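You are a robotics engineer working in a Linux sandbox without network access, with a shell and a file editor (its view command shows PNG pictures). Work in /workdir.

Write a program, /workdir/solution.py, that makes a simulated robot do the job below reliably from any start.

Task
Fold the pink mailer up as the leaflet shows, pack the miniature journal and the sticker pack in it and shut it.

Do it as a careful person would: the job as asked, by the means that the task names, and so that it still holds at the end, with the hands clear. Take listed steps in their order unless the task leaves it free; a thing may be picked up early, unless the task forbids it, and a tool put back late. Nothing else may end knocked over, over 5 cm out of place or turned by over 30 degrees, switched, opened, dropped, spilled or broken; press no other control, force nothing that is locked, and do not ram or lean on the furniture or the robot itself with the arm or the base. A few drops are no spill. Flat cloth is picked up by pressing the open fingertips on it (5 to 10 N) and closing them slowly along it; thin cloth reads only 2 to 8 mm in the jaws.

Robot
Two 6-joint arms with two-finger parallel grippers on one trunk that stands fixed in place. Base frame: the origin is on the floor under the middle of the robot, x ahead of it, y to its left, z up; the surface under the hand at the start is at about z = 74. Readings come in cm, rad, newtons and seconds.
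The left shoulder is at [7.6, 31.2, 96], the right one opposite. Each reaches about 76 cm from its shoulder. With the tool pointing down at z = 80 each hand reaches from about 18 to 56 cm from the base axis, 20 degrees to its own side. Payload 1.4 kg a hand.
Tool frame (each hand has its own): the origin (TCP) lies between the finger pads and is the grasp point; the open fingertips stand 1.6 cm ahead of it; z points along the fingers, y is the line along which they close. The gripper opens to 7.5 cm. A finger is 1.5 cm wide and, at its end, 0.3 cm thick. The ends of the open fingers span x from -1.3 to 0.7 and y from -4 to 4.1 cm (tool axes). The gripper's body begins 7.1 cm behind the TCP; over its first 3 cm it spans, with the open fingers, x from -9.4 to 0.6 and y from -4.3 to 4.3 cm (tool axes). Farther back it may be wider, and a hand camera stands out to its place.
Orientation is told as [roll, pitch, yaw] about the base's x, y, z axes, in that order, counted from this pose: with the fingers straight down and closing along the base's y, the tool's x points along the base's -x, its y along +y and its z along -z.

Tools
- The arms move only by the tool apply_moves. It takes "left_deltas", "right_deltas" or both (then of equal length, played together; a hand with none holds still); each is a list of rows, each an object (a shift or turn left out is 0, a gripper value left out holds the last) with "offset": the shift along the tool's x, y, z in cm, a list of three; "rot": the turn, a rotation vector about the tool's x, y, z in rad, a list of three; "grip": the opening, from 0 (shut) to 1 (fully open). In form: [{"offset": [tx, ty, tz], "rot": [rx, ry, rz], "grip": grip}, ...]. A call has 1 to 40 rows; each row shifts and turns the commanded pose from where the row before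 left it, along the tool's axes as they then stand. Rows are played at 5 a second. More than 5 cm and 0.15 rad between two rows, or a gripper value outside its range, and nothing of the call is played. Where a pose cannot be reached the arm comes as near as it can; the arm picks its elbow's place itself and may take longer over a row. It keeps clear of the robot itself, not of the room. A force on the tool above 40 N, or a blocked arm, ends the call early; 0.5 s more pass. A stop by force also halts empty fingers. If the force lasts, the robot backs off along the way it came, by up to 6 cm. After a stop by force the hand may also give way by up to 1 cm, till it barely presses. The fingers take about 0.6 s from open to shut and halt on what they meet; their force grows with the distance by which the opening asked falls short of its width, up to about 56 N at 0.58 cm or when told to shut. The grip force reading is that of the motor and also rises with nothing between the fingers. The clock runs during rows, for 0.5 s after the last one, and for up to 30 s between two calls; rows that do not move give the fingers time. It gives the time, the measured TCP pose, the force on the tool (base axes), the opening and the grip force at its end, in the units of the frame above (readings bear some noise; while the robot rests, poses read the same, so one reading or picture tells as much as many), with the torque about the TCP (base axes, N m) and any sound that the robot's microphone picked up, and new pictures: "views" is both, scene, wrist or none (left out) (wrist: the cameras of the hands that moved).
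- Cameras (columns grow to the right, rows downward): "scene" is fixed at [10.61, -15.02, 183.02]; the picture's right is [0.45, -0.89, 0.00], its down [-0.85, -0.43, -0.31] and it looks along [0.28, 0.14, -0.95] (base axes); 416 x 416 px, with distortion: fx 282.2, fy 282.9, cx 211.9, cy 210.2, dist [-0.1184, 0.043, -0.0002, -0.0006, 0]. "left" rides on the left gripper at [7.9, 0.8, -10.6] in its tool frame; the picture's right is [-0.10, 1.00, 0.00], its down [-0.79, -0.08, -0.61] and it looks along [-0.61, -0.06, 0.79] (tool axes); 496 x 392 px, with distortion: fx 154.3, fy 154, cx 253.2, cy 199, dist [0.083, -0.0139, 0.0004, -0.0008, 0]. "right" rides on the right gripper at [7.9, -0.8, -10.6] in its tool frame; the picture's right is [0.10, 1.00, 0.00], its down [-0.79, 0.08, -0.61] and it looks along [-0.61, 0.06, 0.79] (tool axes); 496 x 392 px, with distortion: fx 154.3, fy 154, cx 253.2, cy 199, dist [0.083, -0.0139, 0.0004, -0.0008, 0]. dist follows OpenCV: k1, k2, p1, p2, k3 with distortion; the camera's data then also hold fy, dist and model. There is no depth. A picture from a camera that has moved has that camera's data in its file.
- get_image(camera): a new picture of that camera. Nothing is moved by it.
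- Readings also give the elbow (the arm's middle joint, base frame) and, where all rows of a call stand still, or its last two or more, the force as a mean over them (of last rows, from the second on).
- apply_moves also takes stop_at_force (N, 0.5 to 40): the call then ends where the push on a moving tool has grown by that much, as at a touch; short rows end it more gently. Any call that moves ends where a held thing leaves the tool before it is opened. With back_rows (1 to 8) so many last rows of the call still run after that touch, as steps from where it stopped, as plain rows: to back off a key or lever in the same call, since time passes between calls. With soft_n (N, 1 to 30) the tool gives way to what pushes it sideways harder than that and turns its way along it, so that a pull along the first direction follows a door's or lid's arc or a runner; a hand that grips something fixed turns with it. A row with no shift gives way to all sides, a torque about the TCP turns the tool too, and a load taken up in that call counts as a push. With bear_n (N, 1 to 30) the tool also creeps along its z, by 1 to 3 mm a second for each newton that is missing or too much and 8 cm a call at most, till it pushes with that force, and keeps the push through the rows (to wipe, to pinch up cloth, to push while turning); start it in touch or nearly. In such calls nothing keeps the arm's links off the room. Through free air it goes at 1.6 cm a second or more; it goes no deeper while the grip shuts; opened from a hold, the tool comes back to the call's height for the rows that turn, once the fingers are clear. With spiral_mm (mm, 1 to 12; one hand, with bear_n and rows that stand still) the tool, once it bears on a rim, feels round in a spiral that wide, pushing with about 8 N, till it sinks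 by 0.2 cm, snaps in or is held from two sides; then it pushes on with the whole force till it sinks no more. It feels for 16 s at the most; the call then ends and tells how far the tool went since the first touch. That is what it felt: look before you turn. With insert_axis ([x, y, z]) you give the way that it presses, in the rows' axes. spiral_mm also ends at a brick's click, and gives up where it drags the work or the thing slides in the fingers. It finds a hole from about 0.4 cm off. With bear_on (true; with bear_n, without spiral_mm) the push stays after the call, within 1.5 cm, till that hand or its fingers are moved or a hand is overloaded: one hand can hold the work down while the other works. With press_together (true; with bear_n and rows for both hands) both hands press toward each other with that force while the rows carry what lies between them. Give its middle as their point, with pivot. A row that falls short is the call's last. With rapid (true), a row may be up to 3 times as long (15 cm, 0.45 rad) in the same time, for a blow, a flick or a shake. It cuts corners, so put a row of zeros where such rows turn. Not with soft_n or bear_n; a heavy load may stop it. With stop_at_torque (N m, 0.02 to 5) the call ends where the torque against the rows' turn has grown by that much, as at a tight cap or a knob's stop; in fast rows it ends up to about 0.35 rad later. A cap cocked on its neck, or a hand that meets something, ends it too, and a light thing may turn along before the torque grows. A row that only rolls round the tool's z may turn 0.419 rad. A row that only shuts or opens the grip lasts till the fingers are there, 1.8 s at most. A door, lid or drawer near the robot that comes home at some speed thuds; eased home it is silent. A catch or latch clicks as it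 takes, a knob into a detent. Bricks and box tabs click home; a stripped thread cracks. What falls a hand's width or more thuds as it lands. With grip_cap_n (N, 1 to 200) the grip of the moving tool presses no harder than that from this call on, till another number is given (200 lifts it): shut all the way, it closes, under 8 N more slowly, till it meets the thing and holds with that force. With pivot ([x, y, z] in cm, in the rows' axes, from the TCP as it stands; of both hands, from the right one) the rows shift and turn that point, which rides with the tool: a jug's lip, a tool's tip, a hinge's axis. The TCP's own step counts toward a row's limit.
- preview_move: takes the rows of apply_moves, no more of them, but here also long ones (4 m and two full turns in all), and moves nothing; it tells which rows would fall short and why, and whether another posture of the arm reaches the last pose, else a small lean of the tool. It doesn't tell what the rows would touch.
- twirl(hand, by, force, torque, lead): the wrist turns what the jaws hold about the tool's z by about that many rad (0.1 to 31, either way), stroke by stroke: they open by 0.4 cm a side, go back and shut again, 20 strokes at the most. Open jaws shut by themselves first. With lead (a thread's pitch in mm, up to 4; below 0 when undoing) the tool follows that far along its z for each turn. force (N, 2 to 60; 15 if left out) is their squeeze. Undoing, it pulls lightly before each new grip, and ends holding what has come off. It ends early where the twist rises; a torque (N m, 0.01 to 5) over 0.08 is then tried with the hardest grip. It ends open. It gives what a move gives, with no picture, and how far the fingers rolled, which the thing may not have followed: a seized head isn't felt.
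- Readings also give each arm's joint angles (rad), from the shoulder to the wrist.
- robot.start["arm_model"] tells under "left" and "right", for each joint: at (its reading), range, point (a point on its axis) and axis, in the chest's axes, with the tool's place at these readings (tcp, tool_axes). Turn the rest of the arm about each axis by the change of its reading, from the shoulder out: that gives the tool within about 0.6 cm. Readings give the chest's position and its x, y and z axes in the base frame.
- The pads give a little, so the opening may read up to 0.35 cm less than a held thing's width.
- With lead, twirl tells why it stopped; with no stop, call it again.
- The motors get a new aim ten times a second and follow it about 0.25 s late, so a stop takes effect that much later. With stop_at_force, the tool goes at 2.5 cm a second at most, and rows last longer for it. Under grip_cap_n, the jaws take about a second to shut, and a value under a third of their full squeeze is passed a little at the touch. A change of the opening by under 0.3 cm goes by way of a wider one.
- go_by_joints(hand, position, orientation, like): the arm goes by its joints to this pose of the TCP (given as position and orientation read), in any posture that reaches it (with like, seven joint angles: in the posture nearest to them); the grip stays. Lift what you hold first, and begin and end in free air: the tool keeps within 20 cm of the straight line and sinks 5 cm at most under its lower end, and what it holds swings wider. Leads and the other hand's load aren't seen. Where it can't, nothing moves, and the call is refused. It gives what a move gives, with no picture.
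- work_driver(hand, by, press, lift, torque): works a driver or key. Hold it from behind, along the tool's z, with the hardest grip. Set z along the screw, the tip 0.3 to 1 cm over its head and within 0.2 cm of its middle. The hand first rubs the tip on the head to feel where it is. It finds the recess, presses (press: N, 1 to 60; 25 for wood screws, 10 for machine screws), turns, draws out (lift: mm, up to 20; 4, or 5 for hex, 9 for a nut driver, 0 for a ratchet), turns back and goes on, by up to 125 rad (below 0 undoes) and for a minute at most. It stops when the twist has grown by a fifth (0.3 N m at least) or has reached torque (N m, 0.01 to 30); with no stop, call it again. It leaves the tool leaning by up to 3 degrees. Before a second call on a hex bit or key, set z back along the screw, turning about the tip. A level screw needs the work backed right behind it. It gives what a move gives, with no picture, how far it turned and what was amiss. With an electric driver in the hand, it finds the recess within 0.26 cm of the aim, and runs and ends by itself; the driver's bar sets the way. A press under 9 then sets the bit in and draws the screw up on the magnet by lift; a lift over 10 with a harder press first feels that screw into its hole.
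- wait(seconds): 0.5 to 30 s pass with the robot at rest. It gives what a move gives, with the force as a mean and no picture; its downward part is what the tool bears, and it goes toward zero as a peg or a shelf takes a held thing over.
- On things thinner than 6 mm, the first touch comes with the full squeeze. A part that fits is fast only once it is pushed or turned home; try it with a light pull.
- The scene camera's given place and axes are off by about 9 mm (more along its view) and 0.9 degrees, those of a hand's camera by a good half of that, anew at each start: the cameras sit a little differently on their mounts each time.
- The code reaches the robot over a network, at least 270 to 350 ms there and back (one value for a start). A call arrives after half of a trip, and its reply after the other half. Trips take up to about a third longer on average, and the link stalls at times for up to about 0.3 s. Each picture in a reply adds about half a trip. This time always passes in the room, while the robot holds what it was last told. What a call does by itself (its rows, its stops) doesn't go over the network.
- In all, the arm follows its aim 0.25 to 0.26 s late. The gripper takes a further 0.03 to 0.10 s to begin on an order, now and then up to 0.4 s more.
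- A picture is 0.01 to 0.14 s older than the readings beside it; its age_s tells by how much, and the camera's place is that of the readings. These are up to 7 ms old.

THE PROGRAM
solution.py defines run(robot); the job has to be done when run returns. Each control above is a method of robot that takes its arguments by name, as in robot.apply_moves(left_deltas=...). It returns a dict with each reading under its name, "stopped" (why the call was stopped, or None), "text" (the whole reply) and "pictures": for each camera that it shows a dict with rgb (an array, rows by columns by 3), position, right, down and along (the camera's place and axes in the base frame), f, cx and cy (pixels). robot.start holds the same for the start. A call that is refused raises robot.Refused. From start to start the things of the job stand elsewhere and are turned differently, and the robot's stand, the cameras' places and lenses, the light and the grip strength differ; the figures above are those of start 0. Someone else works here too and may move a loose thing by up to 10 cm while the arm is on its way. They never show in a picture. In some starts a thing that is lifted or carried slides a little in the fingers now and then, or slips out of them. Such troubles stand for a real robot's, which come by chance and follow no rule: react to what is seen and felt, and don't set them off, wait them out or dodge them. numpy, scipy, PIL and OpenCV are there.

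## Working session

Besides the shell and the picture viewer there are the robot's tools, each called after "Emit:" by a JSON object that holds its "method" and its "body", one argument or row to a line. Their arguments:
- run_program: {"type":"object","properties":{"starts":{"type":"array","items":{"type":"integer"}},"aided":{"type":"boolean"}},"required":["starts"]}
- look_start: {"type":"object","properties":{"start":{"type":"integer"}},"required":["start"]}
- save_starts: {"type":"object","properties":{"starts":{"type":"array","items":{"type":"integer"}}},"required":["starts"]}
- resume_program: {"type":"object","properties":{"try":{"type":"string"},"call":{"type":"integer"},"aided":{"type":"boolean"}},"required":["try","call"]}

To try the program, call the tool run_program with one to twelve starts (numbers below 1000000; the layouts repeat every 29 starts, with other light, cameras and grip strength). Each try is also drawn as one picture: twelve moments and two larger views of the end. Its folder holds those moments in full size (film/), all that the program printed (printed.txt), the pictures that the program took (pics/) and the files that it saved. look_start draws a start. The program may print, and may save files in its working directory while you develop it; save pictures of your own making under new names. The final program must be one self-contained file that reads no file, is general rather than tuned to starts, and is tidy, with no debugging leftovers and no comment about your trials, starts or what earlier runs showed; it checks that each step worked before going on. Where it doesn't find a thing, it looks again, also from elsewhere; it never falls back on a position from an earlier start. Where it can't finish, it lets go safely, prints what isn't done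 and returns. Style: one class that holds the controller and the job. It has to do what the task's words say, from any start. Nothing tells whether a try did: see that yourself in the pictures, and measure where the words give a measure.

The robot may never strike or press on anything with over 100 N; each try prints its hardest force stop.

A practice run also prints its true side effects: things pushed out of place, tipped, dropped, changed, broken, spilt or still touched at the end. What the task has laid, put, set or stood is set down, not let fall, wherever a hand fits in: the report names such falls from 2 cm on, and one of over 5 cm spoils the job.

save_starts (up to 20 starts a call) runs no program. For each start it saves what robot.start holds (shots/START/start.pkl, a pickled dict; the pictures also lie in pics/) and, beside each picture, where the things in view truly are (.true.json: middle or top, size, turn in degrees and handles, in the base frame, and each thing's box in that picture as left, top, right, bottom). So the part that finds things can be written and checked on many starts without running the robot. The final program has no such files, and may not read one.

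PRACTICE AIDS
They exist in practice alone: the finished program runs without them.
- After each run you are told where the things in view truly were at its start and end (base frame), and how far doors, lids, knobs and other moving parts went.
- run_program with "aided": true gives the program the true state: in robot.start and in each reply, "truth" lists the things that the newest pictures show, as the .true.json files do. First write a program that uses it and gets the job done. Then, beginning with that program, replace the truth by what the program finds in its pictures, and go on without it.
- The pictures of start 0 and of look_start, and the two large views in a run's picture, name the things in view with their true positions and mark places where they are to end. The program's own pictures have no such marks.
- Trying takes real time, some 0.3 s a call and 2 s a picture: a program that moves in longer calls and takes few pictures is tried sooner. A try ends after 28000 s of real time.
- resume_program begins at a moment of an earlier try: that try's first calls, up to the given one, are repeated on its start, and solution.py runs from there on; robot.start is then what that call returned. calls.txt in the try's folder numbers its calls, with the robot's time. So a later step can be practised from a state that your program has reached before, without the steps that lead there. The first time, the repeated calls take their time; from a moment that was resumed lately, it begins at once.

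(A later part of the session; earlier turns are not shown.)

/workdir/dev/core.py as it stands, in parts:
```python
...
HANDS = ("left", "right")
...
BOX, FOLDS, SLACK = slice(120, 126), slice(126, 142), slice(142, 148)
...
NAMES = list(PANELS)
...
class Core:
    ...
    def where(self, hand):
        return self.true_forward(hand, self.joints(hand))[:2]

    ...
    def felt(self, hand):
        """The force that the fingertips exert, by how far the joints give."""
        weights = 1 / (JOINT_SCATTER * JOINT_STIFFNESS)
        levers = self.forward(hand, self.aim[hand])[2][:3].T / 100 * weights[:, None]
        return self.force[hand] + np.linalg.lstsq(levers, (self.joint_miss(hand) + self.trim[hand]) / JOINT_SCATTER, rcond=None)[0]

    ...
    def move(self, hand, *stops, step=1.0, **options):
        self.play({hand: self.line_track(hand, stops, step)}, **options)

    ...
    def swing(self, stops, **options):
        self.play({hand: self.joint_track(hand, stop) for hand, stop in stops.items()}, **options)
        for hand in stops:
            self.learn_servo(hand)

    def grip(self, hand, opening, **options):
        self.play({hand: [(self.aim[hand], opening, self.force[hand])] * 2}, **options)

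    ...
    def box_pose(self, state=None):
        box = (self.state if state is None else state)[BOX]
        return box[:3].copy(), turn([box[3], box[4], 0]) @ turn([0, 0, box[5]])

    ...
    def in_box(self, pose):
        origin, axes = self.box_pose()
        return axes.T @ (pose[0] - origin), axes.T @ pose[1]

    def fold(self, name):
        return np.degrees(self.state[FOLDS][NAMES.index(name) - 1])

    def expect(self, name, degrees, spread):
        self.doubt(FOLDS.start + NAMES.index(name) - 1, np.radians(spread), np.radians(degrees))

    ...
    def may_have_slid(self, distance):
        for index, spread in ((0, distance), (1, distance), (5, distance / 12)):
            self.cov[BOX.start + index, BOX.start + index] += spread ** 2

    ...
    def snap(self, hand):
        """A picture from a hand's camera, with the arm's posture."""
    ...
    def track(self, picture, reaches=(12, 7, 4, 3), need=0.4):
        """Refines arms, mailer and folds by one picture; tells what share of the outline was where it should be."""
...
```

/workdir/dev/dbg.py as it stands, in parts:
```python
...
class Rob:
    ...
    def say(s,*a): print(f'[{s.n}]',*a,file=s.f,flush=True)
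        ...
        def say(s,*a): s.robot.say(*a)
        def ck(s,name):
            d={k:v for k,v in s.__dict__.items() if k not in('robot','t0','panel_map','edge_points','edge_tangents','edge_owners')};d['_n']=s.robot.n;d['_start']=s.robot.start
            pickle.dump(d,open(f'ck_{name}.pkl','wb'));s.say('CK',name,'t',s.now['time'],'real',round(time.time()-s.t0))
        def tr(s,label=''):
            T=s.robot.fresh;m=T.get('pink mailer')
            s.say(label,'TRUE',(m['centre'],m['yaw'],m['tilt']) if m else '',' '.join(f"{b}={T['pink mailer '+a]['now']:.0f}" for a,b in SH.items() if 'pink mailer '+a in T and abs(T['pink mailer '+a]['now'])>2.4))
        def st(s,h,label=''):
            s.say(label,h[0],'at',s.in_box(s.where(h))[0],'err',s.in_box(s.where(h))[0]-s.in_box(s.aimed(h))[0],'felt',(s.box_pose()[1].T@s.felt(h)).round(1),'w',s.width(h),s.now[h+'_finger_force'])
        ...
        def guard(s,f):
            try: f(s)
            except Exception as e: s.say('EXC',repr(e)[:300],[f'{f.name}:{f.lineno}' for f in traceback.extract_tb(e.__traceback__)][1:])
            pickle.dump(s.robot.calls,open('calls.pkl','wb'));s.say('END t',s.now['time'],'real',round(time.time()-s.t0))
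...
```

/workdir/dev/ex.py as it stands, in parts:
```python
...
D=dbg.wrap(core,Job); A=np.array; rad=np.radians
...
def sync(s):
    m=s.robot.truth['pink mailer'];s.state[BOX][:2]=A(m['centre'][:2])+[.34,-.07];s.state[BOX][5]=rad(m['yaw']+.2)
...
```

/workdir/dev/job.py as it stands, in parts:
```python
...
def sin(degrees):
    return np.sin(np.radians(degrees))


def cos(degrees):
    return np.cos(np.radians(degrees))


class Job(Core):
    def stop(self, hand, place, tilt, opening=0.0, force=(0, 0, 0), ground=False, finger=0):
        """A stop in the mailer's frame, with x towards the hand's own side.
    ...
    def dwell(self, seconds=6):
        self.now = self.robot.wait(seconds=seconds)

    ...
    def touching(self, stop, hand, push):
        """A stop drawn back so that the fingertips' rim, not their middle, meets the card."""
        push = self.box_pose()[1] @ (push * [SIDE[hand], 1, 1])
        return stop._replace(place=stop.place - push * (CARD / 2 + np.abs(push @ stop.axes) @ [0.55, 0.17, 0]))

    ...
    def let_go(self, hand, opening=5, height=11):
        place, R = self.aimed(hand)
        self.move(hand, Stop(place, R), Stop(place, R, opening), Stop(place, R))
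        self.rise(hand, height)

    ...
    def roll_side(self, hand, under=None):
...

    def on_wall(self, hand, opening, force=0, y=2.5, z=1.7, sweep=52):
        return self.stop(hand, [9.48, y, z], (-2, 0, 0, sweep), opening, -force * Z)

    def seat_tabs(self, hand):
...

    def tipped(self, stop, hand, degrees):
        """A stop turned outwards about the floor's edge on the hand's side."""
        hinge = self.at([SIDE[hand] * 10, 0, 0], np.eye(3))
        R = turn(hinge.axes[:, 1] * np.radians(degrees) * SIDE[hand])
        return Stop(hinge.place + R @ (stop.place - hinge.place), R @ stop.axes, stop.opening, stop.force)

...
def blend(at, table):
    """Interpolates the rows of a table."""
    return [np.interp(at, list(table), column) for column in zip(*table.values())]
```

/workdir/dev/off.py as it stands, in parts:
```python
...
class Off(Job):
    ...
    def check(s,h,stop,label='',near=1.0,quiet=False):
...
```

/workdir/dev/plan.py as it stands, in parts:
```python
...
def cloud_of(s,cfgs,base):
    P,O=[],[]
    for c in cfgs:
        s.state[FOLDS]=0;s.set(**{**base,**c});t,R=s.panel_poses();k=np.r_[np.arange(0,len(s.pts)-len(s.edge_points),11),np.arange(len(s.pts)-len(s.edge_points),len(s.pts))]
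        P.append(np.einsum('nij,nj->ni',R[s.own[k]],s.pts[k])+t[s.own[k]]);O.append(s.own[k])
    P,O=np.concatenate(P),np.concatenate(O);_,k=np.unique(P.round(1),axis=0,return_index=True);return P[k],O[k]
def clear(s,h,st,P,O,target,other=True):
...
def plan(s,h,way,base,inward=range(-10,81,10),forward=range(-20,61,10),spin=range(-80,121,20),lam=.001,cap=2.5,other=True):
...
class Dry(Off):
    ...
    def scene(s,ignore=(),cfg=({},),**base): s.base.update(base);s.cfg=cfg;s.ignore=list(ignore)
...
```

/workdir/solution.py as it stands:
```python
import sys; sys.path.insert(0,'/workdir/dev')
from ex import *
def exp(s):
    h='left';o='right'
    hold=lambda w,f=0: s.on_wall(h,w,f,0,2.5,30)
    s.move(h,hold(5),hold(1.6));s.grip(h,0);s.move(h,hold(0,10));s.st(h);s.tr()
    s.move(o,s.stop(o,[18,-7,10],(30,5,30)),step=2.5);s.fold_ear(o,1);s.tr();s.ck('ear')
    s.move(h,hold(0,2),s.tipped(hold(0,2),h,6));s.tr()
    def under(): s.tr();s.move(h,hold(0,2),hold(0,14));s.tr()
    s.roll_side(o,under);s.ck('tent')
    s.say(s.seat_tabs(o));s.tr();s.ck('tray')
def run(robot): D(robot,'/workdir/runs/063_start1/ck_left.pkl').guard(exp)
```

Emit:
{"method": "resume_program", "body": {
  "try": "063_start1",
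  "call": 255,
  "aided": true
}}

```text
start 1: the program ran to its end; ended at 738 s after 29 calls; force stops 0; side effects: mailer right inner is still touched; mailer left side is still touched; mailer left inner is still touched; picture: runs/064_start1/film.png
truly, at the start (base frame, cm): pink mailer middle [37.6, -0.7, 74.1], turned -84.0 degrees; miniature journal middle [31.5, 42.5, 74.9], turned 28.0 degrees; pink mailer inside top [38.0, -0.7, 74.3], turned -84.0 degrees; sticker pack middle [26.7, -28.2, 74.8], turned 44.0 degrees; pink mailer right front ear middle [30.2, -13.7, 74.1], turned to -0.0 degrees (shut 90.0, open 0.0); pink mailer left inner wall middle [35.6, 18.5, 74.1], turned to 0.0 degrees (shut 90.0, open 0.0); pink mailer left wall top middle [35.9, 15.3, 74.1], turned to 0.0 degrees (shut 90.0, open 0.0); pink mailer left outer wall middle [36.2, 12.0, 74.1], turned to -0.0 degrees (shut 90.0, open 0.0); pink mailer right outer wall middle [38.9, -13.4, 74.1], turned to -0.0 degrees (shut 90.0, open 0.0); pink mailer right wall top middle [39.2, -16.7, 74.1], turned to 0.0 degrees (shut 90.0, open 0.0); pink mailer right inner wall middle [39.6, -19.9, 74.1], turned to 0.0 degrees (shut 90.0, open 0.0); pink mailer left front ear middle [27.6, 10.4, 74.1], turned to -0.0 degrees (shut 90.0, open 0.0); pink mailer left back ear middle [45.0, 12.2, 74.1], turned to 0.0 degrees (shut 90.0, open 0.0); pink mailer front wall middle [28.8, -1.6, 74.1], turned to 0.0 degrees (shut 90.0, open 0.0); pink mailer right back ear middle [47.5, -11.8, 74.1], turned to 0.0 degrees (shut 90.0, open 0.0); pink mailer left lid wing middle [54.0, 11.9, 74.1], turned to 0.0 degrees (shut 90.0, open 0.0)
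truly, at the end (base frame, cm): pink mailer middle [42.6, 1.0, 74.1], turned -87.0 degrees; miniature journal middle [31.5, 42.5, 74.9], turned 28.0 degrees; pink mailer inside top [43.0, 1.0, 74.3], turned -87.0 degrees; sticker pack middle [26.7, -28.2, 74.8], turned 44.0 degrees; pink mailer left inner wall middle [42.2, 10.1, 77.2], turned to 93.4 degrees (shut 90.0, open 0.0); pink mailer left outer wall middle [42.2, 10.8, 77.1], turned to 90.4 degrees (shut 90.0, open 0.0); pink mailer right front ear middle [39.8, -8.7, 77.0], turned to 89.6 degrees (shut 90.0, open 0.0); pink mailer right inner wall middle [43.1, -8.1, 77.4], turned to 109.2 degrees (shut 90.0, open 0.0); pink mailer right outer wall middle [43.1, -8.8, 77.1], turned to 89.9 degrees (shut 90.0, open 0.0); pink mailer left wall top middle [42.2, 10.4, 80.1], turned to 87.1 degrees (shut 90.0, open 0.0); pink mailer right wall top middle [43.1, -8.5, 80.2], turned to 69.4 degrees (shut 90.0, open 0.0); pink mailer left front ear middle [38.9, 10.3, 77.0], turned to 89.9 degrees (shut 90.0, open 0.0); pink mailer front wall middle [36.7, 0.7, 77.1], turned to 89.3 degrees (shut 90.0, open 0.0); pink mailer left lid wing middle [49.0, 12.2, 85.9], turned to 4.7 degrees (shut 90.0, open 0.0); pink mailer back wall middle [48.7, 1.3, 77.1], turned to 87.3 degrees (shut 90.0, open 0.0); pink mailer right lid wing middle [49.7, -9.5, 85.9], turned to 14.2 degrees (shut 90.0, open 0.0)
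truly, parts that move: pink mailer right front ear turns from 90 (shut) to 0 (open) degrees: -0 at the start, -0 to 89.9 on the way, 89.6 at the end; pink mailer left inner wall turns from 90 (shut) to 0 (open) degrees: 0 at the start, 0 to 105.6 on the way, 93.4 at the end; pink mailer left wall top turns from 90 (shut) to 0 (open) degrees: 0 at the start, 0 to 87.4 on the way, 87.1 at the end; pink mailer left outer wall turns from 90 (shut) to 0 (open) degrees: -0 at the start, -0 to 90.4 on the way, 90.4 at the end; pink mailer right outer wall turns from 90 (shut) to 0 (open) degrees: -0 at the start, -0 to 90.4 on the way, 89.9 at the end; pink mailer right wall top turns from 90 (shut) to 0 (open) degrees: 0 at the start, 0 to 69.4 on the way, 69.4 at the end; pink mailer right inner wall turns from 90 (shut) to 0 (open) degrees: 0 at the start, -4.6 to 111.7 on the way, 109.2 at the end; pink mailer left front ear turns from 90 (shut) to 0 (open) degrees: -0 at the start, -0 to 89.9 on the way, 89.9 at the end
```

```bash
cd /workdir; dev/L
```

```text
/workdir/runs/064_start1
[258]  l at [-9.22  0.06  2.42] err [ 0.26  0.06 -0.08] felt [-0.3  0.1 -9.7] w 0.86 56.8
[258]  TRUE ([41.6, -0.3, 74.2], -92.0, 0) F=90 B=88 lid=4 Lfe=90 Lbe=90 Lo=90 Lt=85 Li=96 Lw=4 Rfe=84 Rw=7
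[263]  TRUE ([41.6, -0.3, 74.1], -92.0, 0) B=88 lid=4 Lfe=90 Lbe=90 Lo=90 Lt=85 Li=96 Lw=5 Rfe=84 Rbe=157 Rw=7
[264]  TRUE ([41.6, -0.3, 74.1], -92.0, 0) F=90 Lfe=90 Lbe=90 Lo=90 Lt=85 Li=96 Lw=5 Rfe=84 Rbe=93 Rw=7
[264] CK ear t 698.4 real 40
[265]  TRUE ([41.4, 0.3, 74.7], -91.0, 3) F=90 B=88 Lfe=90 Lbe=90 Lo=90 Lt=84 Li=96 Lw=5 Rfe=84 Rbe=93
[267]  TRUE ([41.4, 0.5, 74.7], -91.0, 3) F=90 B=88 lid=4 Lfe=90 Lbe=90 Lo=90 Lt=84 Li=96 Lw=5 Rfe=84 Ro=5 Ri=3
[268]  TRUE ([41.6, 0.2, 74.1], -91.0, 0) F=90 B=88 Lfe=90 Lbe=90 Lo=90 Lt=85 Li=95 Lw=5 Rfe=84 Rbe=93 Ro=11 Ri=7
[269] 2 r at [15.36 -1.7   8.77] err [ 0.16 -0.21 -0.33] felt [-1.8  0.7  0.2] w 0.0 43.7
[269]  TRUE ([41.6, 0.2, 74.1], -91.0, 0) F=90 Lfe=90 Lbe=90 Lo=90 Lt=85 Li=95 Lw=5 Rfe=87 Rbe=93 Ro=55 Ri=6 Rw=7
[270] 4 r at [13.17 -0.39  6.94] err [ 3.51  1.11 -1.22] felt [-17.3   3.2  -8.4] w 5.69 0.0
[270]  TRUE ([42.3, 1.4, 74.1], -88.0, 0) F=90 B=88 Lfe=90 Lbe=90 Lo=90 Lt=87 Li=93 Rfe=89 Rbe=93 Ro=79 Ri=-5 Rw=32
[271] 8 r at [ 7.07 -1.32  3.72] err [-0.93  0.17  0.19] felt [ 1.8 -0.4 -1.3] w 4.59 1.0
[271]  TRUE ([42.3, 1.4, 74.1], -88.0, 0) F=90 B=88 Lfe=90 Lbe=90 Lo=90 Lt=87 Li=93 Lw=5 Rfe=90 Rbe=92 Ro=90 Ri=26
[272] 11 r at [ 8.21 -1.23  2.77] err [-1.11  0.26  1.1 ] felt [ 0.1  2.3 -6.1] w 1.5 14.7
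[272]  TRUE ([42.3, 1.4, 74.1], -88.0, 0) F=90 B=88 Lfe=90 Lbe=90 Lo=90 Lt=87 Li=93 Lw=5 Rfe=90 Rbe=90 Ro=89 Ri=95
[272] CK tent t 718.3 real 73
[274]  r at [8.67 1.84 1.27] err [-0.81 -0.66 -0.43] felt [  1.6   1.3 -14.2] w 1.61 2.0
[274]  TRUE ([42.7, 1.1, 74.1], -87.0, 0) F=90 B=88 Lfe=90 Lbe=90 Lo=90 Lt=87 Li=94 Lw=5 Rfe=90 Rbe=90 Ro=89 Ri=101
[275]  TRUE ([42.6, 1.1, 74.1], -87.0, 0) F=90 B=88 Lfe=90 Lbe=90 Lo=90 Lt=87 Li=94 Lw=5 Rfe=90 Rbe=90 Ro=90 Ri=112
[276]  TRUE ([42.6, 1.1, 74.1], -87.0, 0) F=90 B=88 Lfe=90 Lbe=90 Lo=90 Lt=87 Li=94 Lw=5 Rfe=90 Rbe=90 Ro=90 Ri=112
[277]  r at [8.72 1.94 1.17] err [-0.76 -0.56 -0.53] felt [  1.9  -0.4 -12.3] w 1.64 5.2
[277]  TRUE ([42.6, 1.0, 74.1], -87.0, 0) F=90 B=88 Lfe=90 Lbe=90 Lo=90 Lt=87 Li=94 Lw=5 Rfe=90 Rbe=90 Ro=89 Ri=101
[278]  TRUE ([42.6, 1.0, 74.1], -87.0, 0) F=89 B=88 Lfe=90 Lbe=90 Lo=90 Lt=87 Li=94 Lw=5 Rfe=90 Rbe=90 Ro=90 Ri=112
[279]  TRUE ([42.6, 1.0, 74.1], -87.0, 0) F=89 B=88 Lfe=90 Lbe=90 Lo=90 Lt=87 Li=94 Lw=5 Rfe=90 Rbe=90 Ro=90 Ri=112
[280]  r at [8.75 1.89 1.23] err [-0.73 -0.61 -0.48] felt [  1.6   0.5 -13.4] w 1.65 6.0
[280]  TRUE ([42.6, 1.0, 74.1], -87.0, 0) F=89 B=88 Lfe=90 Lbe=90 Lo=90 Lt=87 Li=93 Lw=5 Rfe=90 Rbe=90 Ro=89 Ri=102
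[281]  TRUE ([42.6, 1.0, 74.1], -87.0, 0) F=89 B=87 Lfe=90 Lbe=90 Lo=90 Lt=87 Li=94 Lw=5 Rfe=90 Rbe=90 Ro=90 Ri=110
[282]  TRUE ([42.6, 1.0, 74.1], -87.0, 0) F=89 B=87 Lfe=90 Lbe=90 Lo=90 Lt=87 Li=94 Lw=5 Rfe=90 Rbe=90 Ro=90 Ri=110
[283]  r at [8.83 1.87 1.2 ] err [-0.66 -0.63 -0.5 ] felt [  1.5   0.7 -13.6] w 1.59 2.0
[283]  TRUE ([42.6, 1.0, 74.1], -87.0, 0) F=89 B=87 Lfe=90 Lbe=90 Lo=90 Lt=87 Li=94 Lw=5 Rfe=90 Rbe=90 Ro=90 Ri=109
[284] False
[284]  TRUE ([42.6, 1.0, 74.1], -87.0, 0) F=89 B=87 Lfe=90 Lbe=90 Lo=90 Lt=87 Li=94 Lw=5 Rfe=90 Rbe=90 Ro=90 Ri=109
[284] CK tray t 738.0 real 104
[284] END t 738.0 real 105
```

```bash
cd /workdir; python3 - <<'E'
s=open('dev/job.py').read()
s=s.replace("force=0, y=2.5, z=1.7","force=0, y=3.3, z=1.7")
s=s.replace("    def tipped(",'''    def clear_wing(self, hand):
        def at(x, y):
            return self.stop(hand, [x, y, 13], (20, 50, 0))

        self.move(hand, at(15, 0), at(12.5, 2.5), step=2.5)
        self.move(hand, at(12.5, 9), at(12.5, 3));self.tr()
        self.move(hand, at(18, 0), step=2.5)

    def tipped(''')
open('dev/job.py','w').write(s)
E
cat > dev/X <<'E'
#!/usr/bin/env bash
# X run ck  (experiment body on stdin)
(echo "import sys; sys.path.insert(0,'/workdir/dev')
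from ex import *"; cat; echo "def run(robot): D(robot,'/workdir/runs/$1/ck_$2.pkl').guard(exp)") > /workdir/solution.py
E
chmod +x dev/X; dev/X 064_start1 ear <<'E'
def exp(s):
    h='left';o='right'
    hold=lambda w,f=0: s.on_wall(h,w,f,0,2.5,30)
    s.clear_wing(o)
    s.move(h,hold(0,2),s.tipped(hold(0,2),h,7));s.tr()
    def under(): s.tr();s.move(h,hold(0,2),hold(0,14));s.tr()
    s.roll_side(o,under);s.ck('tent')
    s.say(s.seat_tabs(o));s.tr();s.ck('tray')
E
```

```text
(no output)
```

Emit:
{"method": "resume_program", "body": {
  "try": "064_start1",
  "call": 264,
  "aided": true
}}

```text
start 1: the program ran to its end; ended at 742 s after 18 calls; force stops 0; side effects: mailer left side is still touched; mailer left inner is still touched; picture: runs/065_start1/film.png
truly, at the start (base frame, cm): pink mailer middle [37.6, -0.7, 74.1], turned -84.0 degrees; miniature journal middle [31.5, 42.5, 74.9], turned 28.0 degrees; pink mailer inside top [38.0, -0.7, 74.3], turned -84.0 degrees; sticker pack middle [26.7, -28.2, 74.8], turned 44.0 degrees; pink mailer right front ear middle [30.2, -13.7, 74.1], turned to -0.0 degrees (shut 90.0, open 0.0); pink mailer left inner wall middle [35.6, 18.5, 74.1], turned to 0.0 degrees (shut 90.0, open 0.0); pink mailer left wall top middle [35.9, 15.3, 74.1], turned to 0.0 degrees (shut 90.0, open 0.0); pink mailer left outer wall middle [36.2, 12.0, 74.1], turned to -0.0 degrees (shut 90.0, open 0.0); pink mailer right outer wall middle [38.9, -13.4, 74.1], turned to -0.0 degrees (shut 90.0, open 0.0); pink mailer right wall top middle [39.2, -16.7, 74.1], turned to 0.0 degrees (shut 90.0, open 0.0); pink mailer right inner wall middle [39.6, -19.9, 74.1], turned to 0.0 degrees (shut 90.0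, open 0.0); pink mailer left front ear middle [27.6, 10.4, 74.1], turned to -0.0 degrees (shut 90.0, open 0.0); pink mailer left back ear middle [45.0, 12.2, 74.1], turned to 0.0 degrees (shut 90.0, open 0.0); pink mailer front wall middle [28.8, -1.6, 74.1], turned to 0.0 degrees (shut 90.0, open 0.0); pink mailer right back ear middle [47.5, -11.8, 74.1], turned to 0.0 degrees (shut 90.0, open 0.0); pink mailer left lid wing middle [54.0, 11.9, 74.1], turned to 0.0 degrees (shut 90.0, open 0.0)
truly, at the end (base frame, cm): pink mailer middle [41.8, 0.2, 74.1], turned -90.0 degrees; miniature journal middle [31.5, 42.5, 74.9], turned 28.0 degrees; pink mailer inside top [42.2, 0.2, 74.3], turned -90.0 degrees; sticker pack middle [26.7, -28.2, 74.8], turned 44.0 degrees; pink mailer left inner wall middle [41.8, 9.3, 77.2], turned to 95.2 degrees (shut 90.0, open 0.0); pink mailer left outer wall middle [41.8, 10.0, 77.1], turned to 90.4 degrees (shut 90.0, open 0.0); pink mailer right inner wall middle [41.8, -9.0, 77.2], turned to 91.0 degrees (shut 90.0, open 0.0); pink mailer right outer wall middle [41.8, -9.7, 77.1], turned to 89.5 degrees (shut 90.0, open 0.0); pink mailer left wall top middle [41.8, 9.6, 80.1], turned to 85.3 degrees (shut 90.0, open 0.0); pink mailer right wall top middle [41.8, -9.4, 80.1], turned to 88.3 degrees (shut 90.0, open 0.0); pink mailer right front ear middle [38.5, -9.3, 77.0], turned to 89.5 degrees (shut 90.0, open 0.0); pink mailer left front ear middle [38.5, 9.7, 77.0], turned to 89.9 degrees (shut 90.0, open 0.0); pink mailer left back ear middle [45.4, 9.7, 77.2], turned to 90.0 degrees (shut 90.0, open 0.0); pink mailer right back ear middle [45.4, -9.4, 77.2], turned to 89.5 degrees (shut 90.0, open 0.0); pink mailer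 front wall middle [35.9, 0.2, 77.1], turned to 89.6 degrees (shut 90.0, open 0.0); pink mailer left lid wing middle [48.7, 11.0, 85.9], turned to 4.6 degrees (shut 90.0, open 0.0)
truly, parts that move: pink mailer right front ear turns from 90 (shut) to 0 (open) degrees: -0 at the start, -0 to 90.1 on the way, 89.5 at the end; pink mailer left inner wall turns from 90 (shut) to 0 (open) degrees: 0 at the start, 0 to 96.2 on the way, 95.2 at the end; pink mailer left wall top turns from 90 (shut) to 0 (open) degrees: 0 at the start, 0 to 86.3 on the way, 85.3 at the end; pink mailer left outer wall turns from 90 (shut) to 0 (open) degrees: -0 at the start, -0 to 90.4 on the way, 90.4 at the end; pink mailer right outer wall turns from 90 (shut) to 0 (open) degrees: -0 at the start, -0 to 90.5 on the way, 89.5 at the end; pink mailer right wall top turns from 90 (shut) to 0 (open) degrees: 0 at the start, 0 to 88.3 on the way, 88.3 at the end; pink mailer right inner wall turns from 90 (shut) to 0 (open) degrees: 0 at the start, 0 to 109.6 on the way, 91 at the end; pink mailer left front ear turns from 90 (shut) to 0 (open) degrees: -0 at the start, -0 to 89.9 on the way, 89.9 at the end
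```

```bash
cd /workdir; dev/L | sed 's/Lfe.*Lw/Lw/'
```

```text
/workdir/runs/065_start1
[266]  TRUE ([41.7, -0.3, 74.1], -91.0, 0) F=90 B=84 Lw=5 Rfe=84 Rbe=93
[268]  TRUE ([41.4, 0.4, 74.9], -91.0, 4) F=90 B=84 Lw=5 Rfe=84
[270]  TRUE ([41.5, 0.5, 74.9], -91.0, 4) F=90 B=84 Lw=5 Rfe=84 Rbe=93 Ro=5
[271]  TRUE ([41.5, 0.2, 74.1], -91.0, 0) F=90 B=84 Lw=5 Rfe=84 Rbe=93 Ro=12 Ri=6
[272] 2 r at [15.32 -1.63  8.78] err [ 0.12 -0.13 -0.33] felt [-1.5  0.4  0.1] w 0.0 43.5
[272]  TRUE ([41.5, 0.2, 74.1], -91.0, 0) F=90 Lw=5 Rfe=87 Rbe=93 Ro=55 Ri=6
[273] 4 r at [ 9.71 -1.84  7.95] err [ 0.06 -0.35 -0.22] felt [-2.5  1.4 -2.5] w 5.77 0.1
[273]  TRUE ([41.5, 0.2, 74.1], -91.0, 0) F=90 Lw=5 Rfe=90 Rbe=93 Ro=90 Ri=13
[274] 8 r at [ 7.75 -1.65  3.39] err [-0.26 -0.16 -0.14] felt [ 0.8 -0.1 -1.3] w 4.6 0.6
[274]  TRUE ([41.5, 0.2, 74.1], -91.0, 0) F=90 B=84 Lw=5 Rfe=90 Rbe=91 Ro=90 Ri=39
[275] TEXT stopped in row 6 (right hand): the held thing left the tool; the commanded pose is now the measured one
[276] 11 r at [ 9.33 -1.65  1.56] err [ 0.01 -0.16 -0.12] felt [ 0.   0.2 -0.1] w 1.4 0.5
[276]  TRUE ([41.6, 0.2, 74.2], -91.0, 0) F=90 B=84 Lw=5 Rfe=90 Rbe=90 Ro=90 Ri=108
[276] CK tent t 730.0 real 46
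[278]  r at [9.51 2.03 1.44] err [ 0.03 -1.27 -0.27] felt [ -0.9   7.7 -20.1] w 1.61 2.0
[278]  TRUE ([41.8, 0.2, 74.1], -90.0, 0) F=90 B=84 Lw=5 Rfe=90 Rbe=90 Ro=90 Ri=104
[279]  TRUE ([41.8, 0.2, 74.1], -90.0, 0) F=90 B=84 Lw=5 Rfe=90 Rbe=90 Ro=90 Ri=110
[280] TEXT heard: click, click
[280]  TRUE ([41.8, 0.2, 74.1], -90.0, 0) F=90 B=84 Lw=5 Rfe=90 Rbe=90 Ro=90 Ri=100
[281]  r at [9.46 2.13 1.34] err [-0.02 -1.18 -0.36] felt [ -0.9   7.4 -20.2] w 1.59 0.1
[281]  TRUE ([41.8, 0.2, 74.1], -90.0, 0) F=90 B=84 Lw=5 Rfe=90 Rbe=90 Ro=90 Ri=92
[282] True
[282]  TRUE ([41.8, 0.2, 74.1], -90.0, 0) F=90 Lw=5 Rfe=90 Rbe=90 Ro=90 Ri=91
[282] CK tray t 742.1 real 65
[282] END t 742.1 real 65
```

```bash
cd /workdir; dev/X 065_start1 tray <<'E'
def exp(s):
    h='left';o='right';sync(s)
    def rep(l):
        p,R=s.in_box(s.where(o));s.say(l,p,'sweep %.1f'%np.degrees(np.arctan2(R[1,2],-R[2,2])),(s.box_pose()[1].T@s.felt(o)).round(1))
    for sw,y,zs in ((42,4.3,(2.4,1.8,1.2,.7)),(50,4.3,(3,2.4,1.8,1.2,.7)),(58,4.3,(4.2,3.6,3,2.4,1.8)),(50,1,(3,2.4,1.8,1.2,.7))):
        s.move(o,s.on_wall(o,3,0,y,5,sw))
        for z in zs: s.move(o,s.on_wall(o,3,0,y,z,sw),step=.3);rep((sw,y,z))
        s.move(o,s.on_wall(o,3,0,y,5,sw))
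    s.move(o,s.on_wall(o,3,0,0,8,45),s.stop(o,[20,3,8],(0,0,0,65)))
    for z in (6,5,4,3,2): s.move(o,s.stop(o,[20,3,z],(0,0,0,65)),step=.4);rep(z)
    s.move(o,s.stop(o,[15,-3,12],(20,10,0)));s.let_go(h);s.move(h,s.stop(h,[15,-3,12],(20,10,0)));s.see('a');s.ck('free')
E
```

```text
(no output)
```

Emit:
{"method": "resume_program", "body": {
  "try": "065_start1",
  "call": 282,
  "aided": true
}}

```text
start 1: the program ran to its end; ended at 810 s after 39 calls; force stops 0; side effects: none; picture: runs/066_start1/film.png
truly, at the start (base frame, cm): pink mailer middle [37.6, -0.7, 74.1], turned -84.0 degrees; miniature journal middle [31.5, 42.5, 74.9], turned 28.0 degrees; pink mailer inside top [38.0, -0.7, 74.3], turned -84.0 degrees; sticker pack middle [26.7, -28.2, 74.8], turned 44.0 degrees; pink mailer right front ear middle [30.2, -13.7, 74.1], turned to -0.0 degrees (shut 90.0, open 0.0); pink mailer left inner wall middle [35.6, 18.5, 74.1], turned to 0.0 degrees (shut 90.0, open 0.0); pink mailer left wall top middle [35.9, 15.3, 74.1], turned to 0.0 degrees (shut 90.0, open 0.0); pink mailer left outer wall middle [36.2, 12.0, 74.1], turned to -0.0 degrees (shut 90.0, open 0.0); pink mailer right outer wall middle [38.9, -13.4, 74.1], turned to -0.0 degrees (shut 90.0, open 0.0); pink mailer right wall top middle [39.2, -16.7, 74.1], turned to 0.0 degrees (shut 90.0, open 0.0); pink mailer right inner wall middle [39.6, -19.9, 74.1], turned to 0.0 degrees (shut 90.0, open 0.0); pink mailer left front ear middle [27.6, 10.4, 74.1], turned to -0.0 degrees (shut 90.0, open 0.0); pink mailer left back ear middle [45.0, 12.2, 74.1], turned to 0.0 degrees (shut 90.0, open 0.0); pink mailer front wall middle [28.8, -1.6, 74.1], turned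 to 0.0 degrees (shut 90.0, open 0.0); pink mailer right back ear middle [47.5, -11.8, 74.1], turned to 0.0 degrees (shut 90.0, open 0.0); pink mailer left lid wing middle [54.0, 11.9, 74.1], turned to 0.0 degrees (shut 90.0, open 0.0)
truly, at the end (base frame, cm): pink mailer middle [41.7, 0.1, 74.1], turned -91.0 degrees; miniature journal middle [31.5, 42.5, 74.9], turned 28.0 degrees; pink mailer inside top [42.1, 0.0, 74.3], turned -91.0 degrees; sticker pack middle [26.7, -28.2, 74.8], turned 44.0 degrees; pink mailer right wall top middle [41.6, -9.5, 80.1], turned to 88.0 degrees (shut 90.0, open 0.0); pink mailer left wall top middle [41.8, 9.6, 80.1], turned to 84.2 degrees (shut 90.0, open 0.0); pink mailer right lid wing middle [48.7, -10.9, 85.8], turned to -1.9 degrees (shut 90.0, open 0.0); pink mailer left lid wing middle [48.7, 10.8, 85.9], turned to 4.7 degrees (shut 90.0, open 0.0); pink mailer right outer wall middle [41.6, -9.8, 77.1], turned to 89.5 degrees (shut 90.0, open 0.0); pink mailer left outer wall middle [41.8, 9.9, 77.1], turned to 89.5 degrees (shut 90.0, open 0.0); pink mailer right inner wall middle [41.6, -9.1, 77.2], turned to 91.3 degrees (shut 90.0, open 0.0); pink mailer left inner wall middle [41.8, 9.2, 77.2], turned to 95.1 degrees (shut 90.0, open 0.0); pink mailer right back ear middle [45.1, -9.5, 77.2], turned to 89.5 degrees (shut 90.0, open 0.0); pink mailer left back ear middle [45.4, 9.5, 77.2], turned to 89.5 degrees (shut 90.0, open 0.0); pink mailer lid middle [48.7, 0.0, 85.7], turned to 0.4 degrees (shut 90.0, open 0.0); pink mailer front wall middle [35.8, 0.1, 77.1], turned to 89.5 degrees (shut 90.0, open 0.0)
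truly, parts that move: pink mailer right front ear turns from 90 (shut) to 0 (open) degrees: -0 at the start, -0 to 90.1 on the way, 89.5 at the end; pink mailer left inner wall turns from 90 (shut) to 0 (open) degrees: 0 at the start, 0 to 96.2 on the way, 95.1 at the end; pink mailer left wall top turns from 90 (shut) to 0 (open) degrees: 0 at the start, 0 to 85.5 on the way, 84.2 at the end; pink mailer left outer wall turns from 90 (shut) to 0 (open) degrees: -0 at the start, -0 to 90.4 on the way, 89.5 at the end; pink mailer right outer wall turns from 90 (shut) to 0 (open) degrees: -0 at the start, -0 to 90.5 on the way, 89.5 at the end; pink mailer right wall top turns from 90 (shut) to 0 (open) degrees: 0 at the start, 0 to 89.7 on the way, 88 at the end; pink mailer right inner wall turns from 90 (shut) to 0 (open) degrees: 0 at the start, 0 to 109.6 on the way, 91.3 at the end; pink mailer left front ear turns from 90 (shut) to 0 (open) degrees: -0 at the start, -0 to 89.9 on the way, 89.5 at the end
```

```bash
cd /workdir; dev/L; dev/V 2 0.8 '*'
```

```text
/workdir/runs/066_start1
[284] (42, 4.3, 2.4) [9.6  4.32 2.37] sweep 41.9 [-0.4  0.3 -0.4]
[285] (42, 4.3, 1.8) [9.57 4.39 1.9 ] sweep 42.2 [-0.4  0.5 -0.9]
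[286] (42, 4.3, 1.2) [9.54 4.44 1.37] sweep 42.2 [-0.4  0.6 -1.1]
[287] (42, 4.3, 0.7) [9.55 4.44 0.83] sweep 42.2 [-0.4  0.4 -0.8]
[290] (50, 4.3, 3) [9.54 4.36 3.14] sweep 50.0 [-0.5  1.1 -1.3]
[291] (50, 4.3, 2.4) [9.55 4.35 2.49] sweep 50.0 [-0.4  0.9 -1. ]
[292] (50, 4.3, 1.8) [9.54 4.38 1.87] sweep 50.0 [-0.4  0.6 -0.7]
[293] (50, 4.3, 1.2) [9.58 4.41 1.53] sweep 50.3 [-0.8  1.9 -2.5]
[294] (50, 4.3, 0.7) [9.47 4.6  1.63] sweep 51.0 [-1.3  4.1 -5.7]
[297] (58, 4.3, 4.2) [9.62 4.21 4.2 ] sweep 57.8 [-0.4  1.1 -0.8]
[298] (58, 4.3, 3.6) [9.59 4.28 3.75] sweep 58.0 [-0.5  1.3 -1.2]
[299] (58, 4.3, 3) [9.72 4.13 2.91] sweep 57.6 [-0.5  1.2 -0.8]
[300] (58, 4.3, 2.4) [9.66 4.17 2.44] sweep 57.9 [-0.6  2.  -1.8]
[301] (58, 4.3, 1.8) [9.53 4.45 2.54] sweep 59.1 [-1.1  4.  -4.6]
[304] (50, 1, 3) [9.44 0.91 2.92] sweep 49.7 [-0.1  0.5 -0.2]
[305] (50, 1, 2.4) [9.31 0.94 2.47] sweep 49.8 [-0.1  1.3 -1.2]
[306] (50, 1, 1.8) [9.35 0.89 1.76] sweep 49.7 [-0.   0.9 -0.7]
[307] (50, 1, 1.2) [9.25 1.02 1.54] sweep 50.1 [-0.2  2.  -2.3]
[308] (50, 1, 0.7) [9.12 1.18 1.56] sweep 50.5 [-0.5  3.7 -4.7]
[311] 6 [20.16  2.78  5.86] sweep 64.7 [-0.5  2.4 -1.6]
[312] 5 [20.16  2.72  4.91] sweep 64.7 [-0.5  3.2 -2.3]
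[313] 4 [20.17  2.64  3.84] sweep 64.5 [-0.5  3.3 -2.3]
[314] 3 [20.1   2.7   3.01] sweep 64.3 [-0.4  3.2 -1.8]
[315] 2 [19.84  2.69  2.93] sweep 64.3 [-0.4  8.  -4.6]
[321] a TRUE ([41.7, 0.1, 74.1], -91.0, 0) Lbe=90 Lo=90 Lt=84 Li=95 Lw=5 Rfe=90 Rbe=90 Ro=90 Rt=88 Ri=91
[321] CK free t 808.5 real 73
[321] END t 808.5 real 73
```

View /workdir/view/a.png

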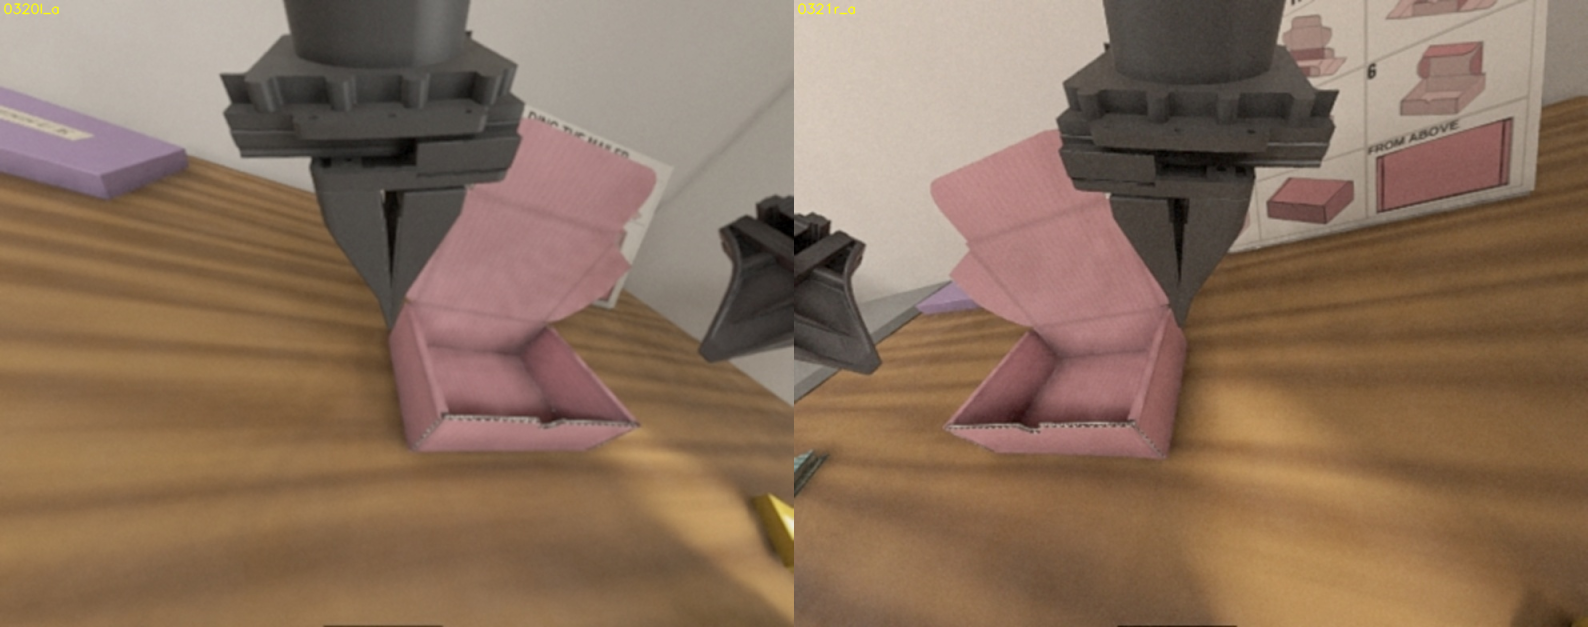

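```bash
cd /workdir; cat > /tmp/p.py <<'E'
import sys;sys.path.insert(0,'/workdir/dev')
from plan import *
s=Off(41,0,-90)
base=dict(F=90,B=88,lid=0,Lfe=90,Lbe=90,Rfe=90,Rbe=90,Lo=90,Lt=90,Li=90,Ro=90,Rt=90,Ri=90,Lw=90,Rw=90)
s.seed=A([.5,.6,1.6,.6,1.57,0])
def on(l,t,v): return A([5.9-11.45*sin(l)-v*sin(l+t),6.05+11.45*cos(l)+v*cos(l+t)])
for sp in (90,-90):
 for inw in (0,20,35,50):
  o=[]
  for t in (0,30,60,80,100,110):
    P,O=cloud_of(s,[dict(lid=-10,tuck=t)],base)
    c,k=clear(s,'right',s.stop('right',[4,*on(-10,t,3.4)],(inw,t-10,sp)),P[O!=4],O[O!=4],['tuck'],False);o.append(f'{t}:{c:.1f} {k}')
  print(sp,inw,' | '.join(o),s.seed)
# wing
base.update(Lw=0,Rw=0)
s.check('left',s.stop('left',[4,*on(0,0,3.4)],(35,0,90)))
def w(a):
    out,ac=A([cos(a),-sin(a),0]),A([-sin(a),-cos(a),0])
    return lambda g:s.touching(s.stop('right',[8.7,6.3,13]+4*out,g),'right',ac)
plan(s,'right',[(a,w(a),[dict(Rw=a)],['right wing']) for a in (0,30,60,90,120,150)],base,inward=range(10,81,10),forward=range(-30,91,15),spin=range(-80,121,25))
E
python3 /tmp/p.py
```

```text
90 0 0:-9.0 ik | 30:2.8 joint3 | 60:3.9 lid:tip | 80:4.0 lid:tip | 100:0.4 joint3 | 110:-9.0 joint3 [ 0.96  0.78  2.23 -1.44  2.53 -1.57]
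90 20 0:-9.0 ik | 30:2.8 lid:tip | 60:3.0 lid:tip | 80:3.0 lid:tip | 100:-9.0 joint3 | 110:-9.0 joint3 [ 0.83  0.31  2.4  -0.77  2.   -1.29]
90 35 0:-9.0 ik | 30:2.4 lid:tip | 60:2.6 lid:tip | 80:2.7 lid:tip | 100:-9.0 joint3 | 110:-9.0 joint3 [ 0.69  0.27  2.52 -0.93  1.62 -1.35]
90 50 0:2.0 joint3 | 30:2.4 lid:tip | 60:2.6 lid:tip | 80:1.9 right wing:fing | 100:-9.0 joint3 | 110:-9.0 joint3 [ 0.53  0.3   2.56 -1.05  1.21 -1.38]
-90 0 0:-9.0 ik | 30:-9.0 joint5 | 60:-0.6 joint5 | 80:1.1 joint5 | 100:-9.0 joint3 | 110:-9.0 joint3 [ 0.76  0.25  2.44 -0.66  2.28  1.89]
-90 20 0:-9.0 ik | 30:0.4 joint5 | 60:1.1 joint5 | 80:2.0 right wing:tip | 100:-9.0 joint3 | 110:-9.0 joint3 [ 0.56  0.26  2.55 -0.91  1.75  1.76]
-90 35 0:1.2 joint5 | 30:1.0 joint5 | 60:1.8 joint5 | 80:1.5 right wing:tip | 100:-9.0 joint3 | 110:-9.0 joint3 [ 0.4   0.35  2.52 -1.01  1.34  1.71]
-90 50 0:1.1 joint5 | 30:1.2 joint5 | 60:1.6 right wing:tip | 80:1.0 right wing:fing | 100:-9.0 joint3 | 110:-9.0 joint3 [ 0.28  0.47  2.41 -1.04  0.96  1.69]
 l [-4.   5.9 20.9] | 
0 [ 50  60 -55] 2.6 lid:tip (best 3.1)
30 [ 50  60 -55] 2.4 right wing:tip (best 3.1)
60 [ 40  60 -55] 2.9 right wing:tip (best 3.4)
90 [ 30  60 -55] 3.3 lid:tip (best 3.4)
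120 [ 30  60 -55] 3.0 lid:tip (best 3.0)
150 [ 30  60 -55] 1.7 lid:tip (best 2.0)
```

```bash
cd /workdir; python3 - <<'E'
s=open('dev/job.py').read()
s=s.replace("    def tipped(",'''    def on_lid(self, lean, along, bend=0, beyond=0):
        """The y and z of a spot along the lid, or beyond it on the tuck flap, with the lid leaning forwards."""
        back = self.fold("back")
        return (np.array([5.9 + 5.9 * cos(back), 0.15 + 5.9 * sin(back)]) + along * np.array([-sin(lean), cos(lean)])
                + beyond * np.array([-sin(lean + bend), cos(lean + bend)]))

    def lean(self):
        return self.fold("back") + self.fold("lid") - 90

    def on_tuck(self, hand, bend, opening=0.0, force=0, x=4, beyond=3.3):
        y, z = self.on_lid(self.lean(), 11.45, bend, beyond)
        return self.stop(hand, [x, y, z], (22, max(self.lean() + bend, 20), 90), opening, -force * Z)

    def hold_tuck(self, hand):
        self.swing({hand: self.stop(hand, [18, -3, 18], (22, 25, 60), 6)})
        self.move(hand, self.on_tuck(hand, -10, 6, x=15), self.on_tuck(hand, -10, 6), step=2)
        self.move(hand, self.on_tuck(hand, 0, 2.5), self.on_tuck(hand, 20 - self.lean()), step=0.25)
        self.grip(hand, 0);self.st(hand);self.tr()
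        self.move(hand, self.on_tuck(hand, 20 - self.lean(), 0, 6));self.st(hand);self.tr()

    def leave_tuck(self, hand):
        self.move(hand, self.on_tuck(hand, 20 - self.lean()), self.on_tuck(hand, 10, 6), self.on_tuck(hand, 10, 6))
        self.move(hand, self.on_tuck(hand, 10, 6, x=15), self.stop(hand, [20, 0, 19], (22, 25, 60), 6), step=2);self.tr()

    def beside_wing(self, hand, angle, share=1.0, gap=0.0, radius=3.8):
        out, across = np.array([cos(angle), -sin(angle), 0]), np.array([-sin(angle), -cos(angle), 0])
        tilt = blend(angle, {0: (62, 0, 0), 40: (58, 15, -10), 70: (52, 40, -35), 100: (42, 58, -55), 140: (30, 60, -55)})
        place = [8.7, *self.on_lid(self.lean(), 6.8)] + radius * out - gap * across
        return self.touching(self.stop(hand, place, tilt, 0, 2.3 * share * across), hand, across)

    def fold_wing(self, hand):
        self.swing({hand: self.stop(hand, [20, 0, 14], (45, 5, 10))})
        self.move(hand, self.beside_wing(hand, 0, 0, 2.5, 8), self.beside_wing(hand, 0, 0, 2.5), step=2.5)
        for part in ((0, 15, 30, 45), (60, 75, 90), (105, 120, 135, 148)):
            self.move(hand, *[self.beside_wing(hand, a, min(a / 30, 1)) for a in part]);self.st(hand);self.tr()
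        self.dwell();self.tr()
        self.move(hand, *[self.beside_wing(hand, a, 0) for a in (140, 120, 100, 80, 60)], self.stop(hand, [20, 0, 14], (45, 20, 0)), step=1.5);self.tr()

    def crease_tuck(self, hand):
        self.move(hand, *[self.on_tuck(hand, bend, 0, 6) for bend in (35, 50, 65, 80)]);self.st(hand);self.tr()
        self.dwell(3)
        self.move(hand, self.on_tuck(hand, 60, 0, 3), self.on_tuck(hand, 45), self.on_tuck(hand, 45, 5), self.on_tuck(hand, 45, 5))
        self.move(hand, self.on_tuck(hand, 45, 5, beyond=7.5), step=2);self.tr()

    def brace(self, hand, x=0, gap=0.0, force=0):
        stop = self.stop(hand, [x, 5.9 + 3 * cos(self.fold("back")) + gap, 3], (56, -12, 0), 0, -force * Y)
        return self.touching(stop, hand, -Y)

    def round_corner(self, hand, lean, bend, tilt, push=0.0, gap=0.0, off=0.0):
        """One fingertip on the tuck flap, the other over the lid."""
        corner, jaws = self.on_lid(lean, 11.45), np.array([cos(tilt), sin(tilt)])
        normal, up = np.array([cos(lean + bend), sin(lean + bend)]), np.array([cos(lean), sin(lean)])
        tip = self.on_lid(lean, 11.45, bend, 3.5) + (0.2 + off) * normal
        opening = gap + max((corner - tip) @ jaws + 0.2, ((corner - tip) @ up + 0.2) / (jaws @ up))
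        force = push * (-4 * normal + np.interp(bend, [80, 110], [0, 1.6]) * normal[::-1] * [-1, 1])
        return self.stop(hand, [0, *(tip + jaws * opening / 2)], (15, tilt, 90), opening, [0, *force])

    def tipped(''')
open('dev/job.py','w').write(s)
s=open('dev/ex.py').read()
s+='''
FULL={'F':'front','B':'back','lid':'lid','tuck':'tuck',**{a[0].upper()+b:a+' '+c for a in HANDS for b,c in dict(fe='front ear',be='back ear',o='outer',t='top',i='inner',w='wing').items()}}
def setf(s,sp=0,**k):
    for n,a in k.items(): s.expect(FULL[n],a,sp)
TRAY=dict(F=90,Lfe=90,Lbe=90,Rfe=90,Rbe=90,Lo=90,Lt=87,Li=93,Ro=90,Rt=87,Ri=93)
def est(s): s.say('EST',s.state[BOX][:2],np.degrees(s.state[BOX][5]).round(1),' '.join(f'{k}={s.fold(n):.0f}' for k,n in FULL.items() if s.cov[FOLDS,FOLDS].diagonal()[NAMES.index(n)-1]>0))
'''
open('dev/ex.py','w').write(s)
E
cat > /tmp/e.py <<'E'
def exp(s):
    setf(s,**TRAY);setf(s,3,B=86);setf(s,6,lid=0,tuck=0,Lw=0,Rw=0);s.may_have_slid(1)
    if hasattr(s,'overlay'):
        for h in HANDS: s.track(s.snap(h));est(s)
    s.tr()
    s.hold_tuck('left');s.ck('tuck');s.fold_wing('right');s.leave_tuck('left');s.ck('wing1')
    s.hold_tuck('right');s.fold_wing('left');s.ck('wing2');s.crease_tuck('right');s.ck('creased')
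E
cat > /tmp/p.py <<'E'
import sys;sys.path.insert(0,'/workdir/dev')
from plan import *
from ex import setf,TRAY
exec(open('/tmp/e.py').read())
s=Dry(41,0,-90);s.sounds=[]
s.scene(['tuck','left wing','right wing'],B=86,**TRAY)
s.swing({h:s.stop(h,[15,-3,12],(20,10,0)) for h in HANDS});print('--')
exp(s);print('--')
s.scene(['tuck'],Lw=90,Rw=90)
s.move('left',s.stop('left',[20,8,8],(56,-5,0)),s.brace('left',12,2.5),s.brace('left',0,1),s.brace('left'))
for k in ((-4,45,20),(-4,70,20),(5,90,20),(25,97,25),(45,105,32),(56,111,38),(71,108,45)):
  s.scene(['tuck'],lid=k[0]+4,tuck=k[1]);st=s.round_corner('right',*k);print(k,st.opening);s.move('right',st)
E
python3 /tmp/p.py; dev/X 066_start1 free < /tmp/e.py
```

```text
--
--
<module>:10 l table 1.4 @[-4.6  8.3  3. ] | back:tip 0.1 @[-0.   6.8  3. ]
(-4, 45, 20) 2.773208882733835
(-4, 70, 20) 3.744225441076768
(5, 90, 20) 3.830521867517307
<module>:12 r lid:tip 0.8 @[ 0.   3.6 18. ]
(25, 97, 25) 3.698285399425657
<module>:12 r lid:tip 0.2 @[ 0.   0.1 15.5]
(45, 105, 32) 3.7280539830961437
<module>:12 r lid:tip 0.2 @[ 0.  -2.1 12.2]
(56, 111, 38) 3.7213404482377777
<module>:12 r lid:tip 0.3 @[ 0.  -2.7 10.2]
(71, 108, 45) 3.9947986089717773
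<module>:12 r lid:tip 0.5 @[ 0.  -3.4  7.7]
```

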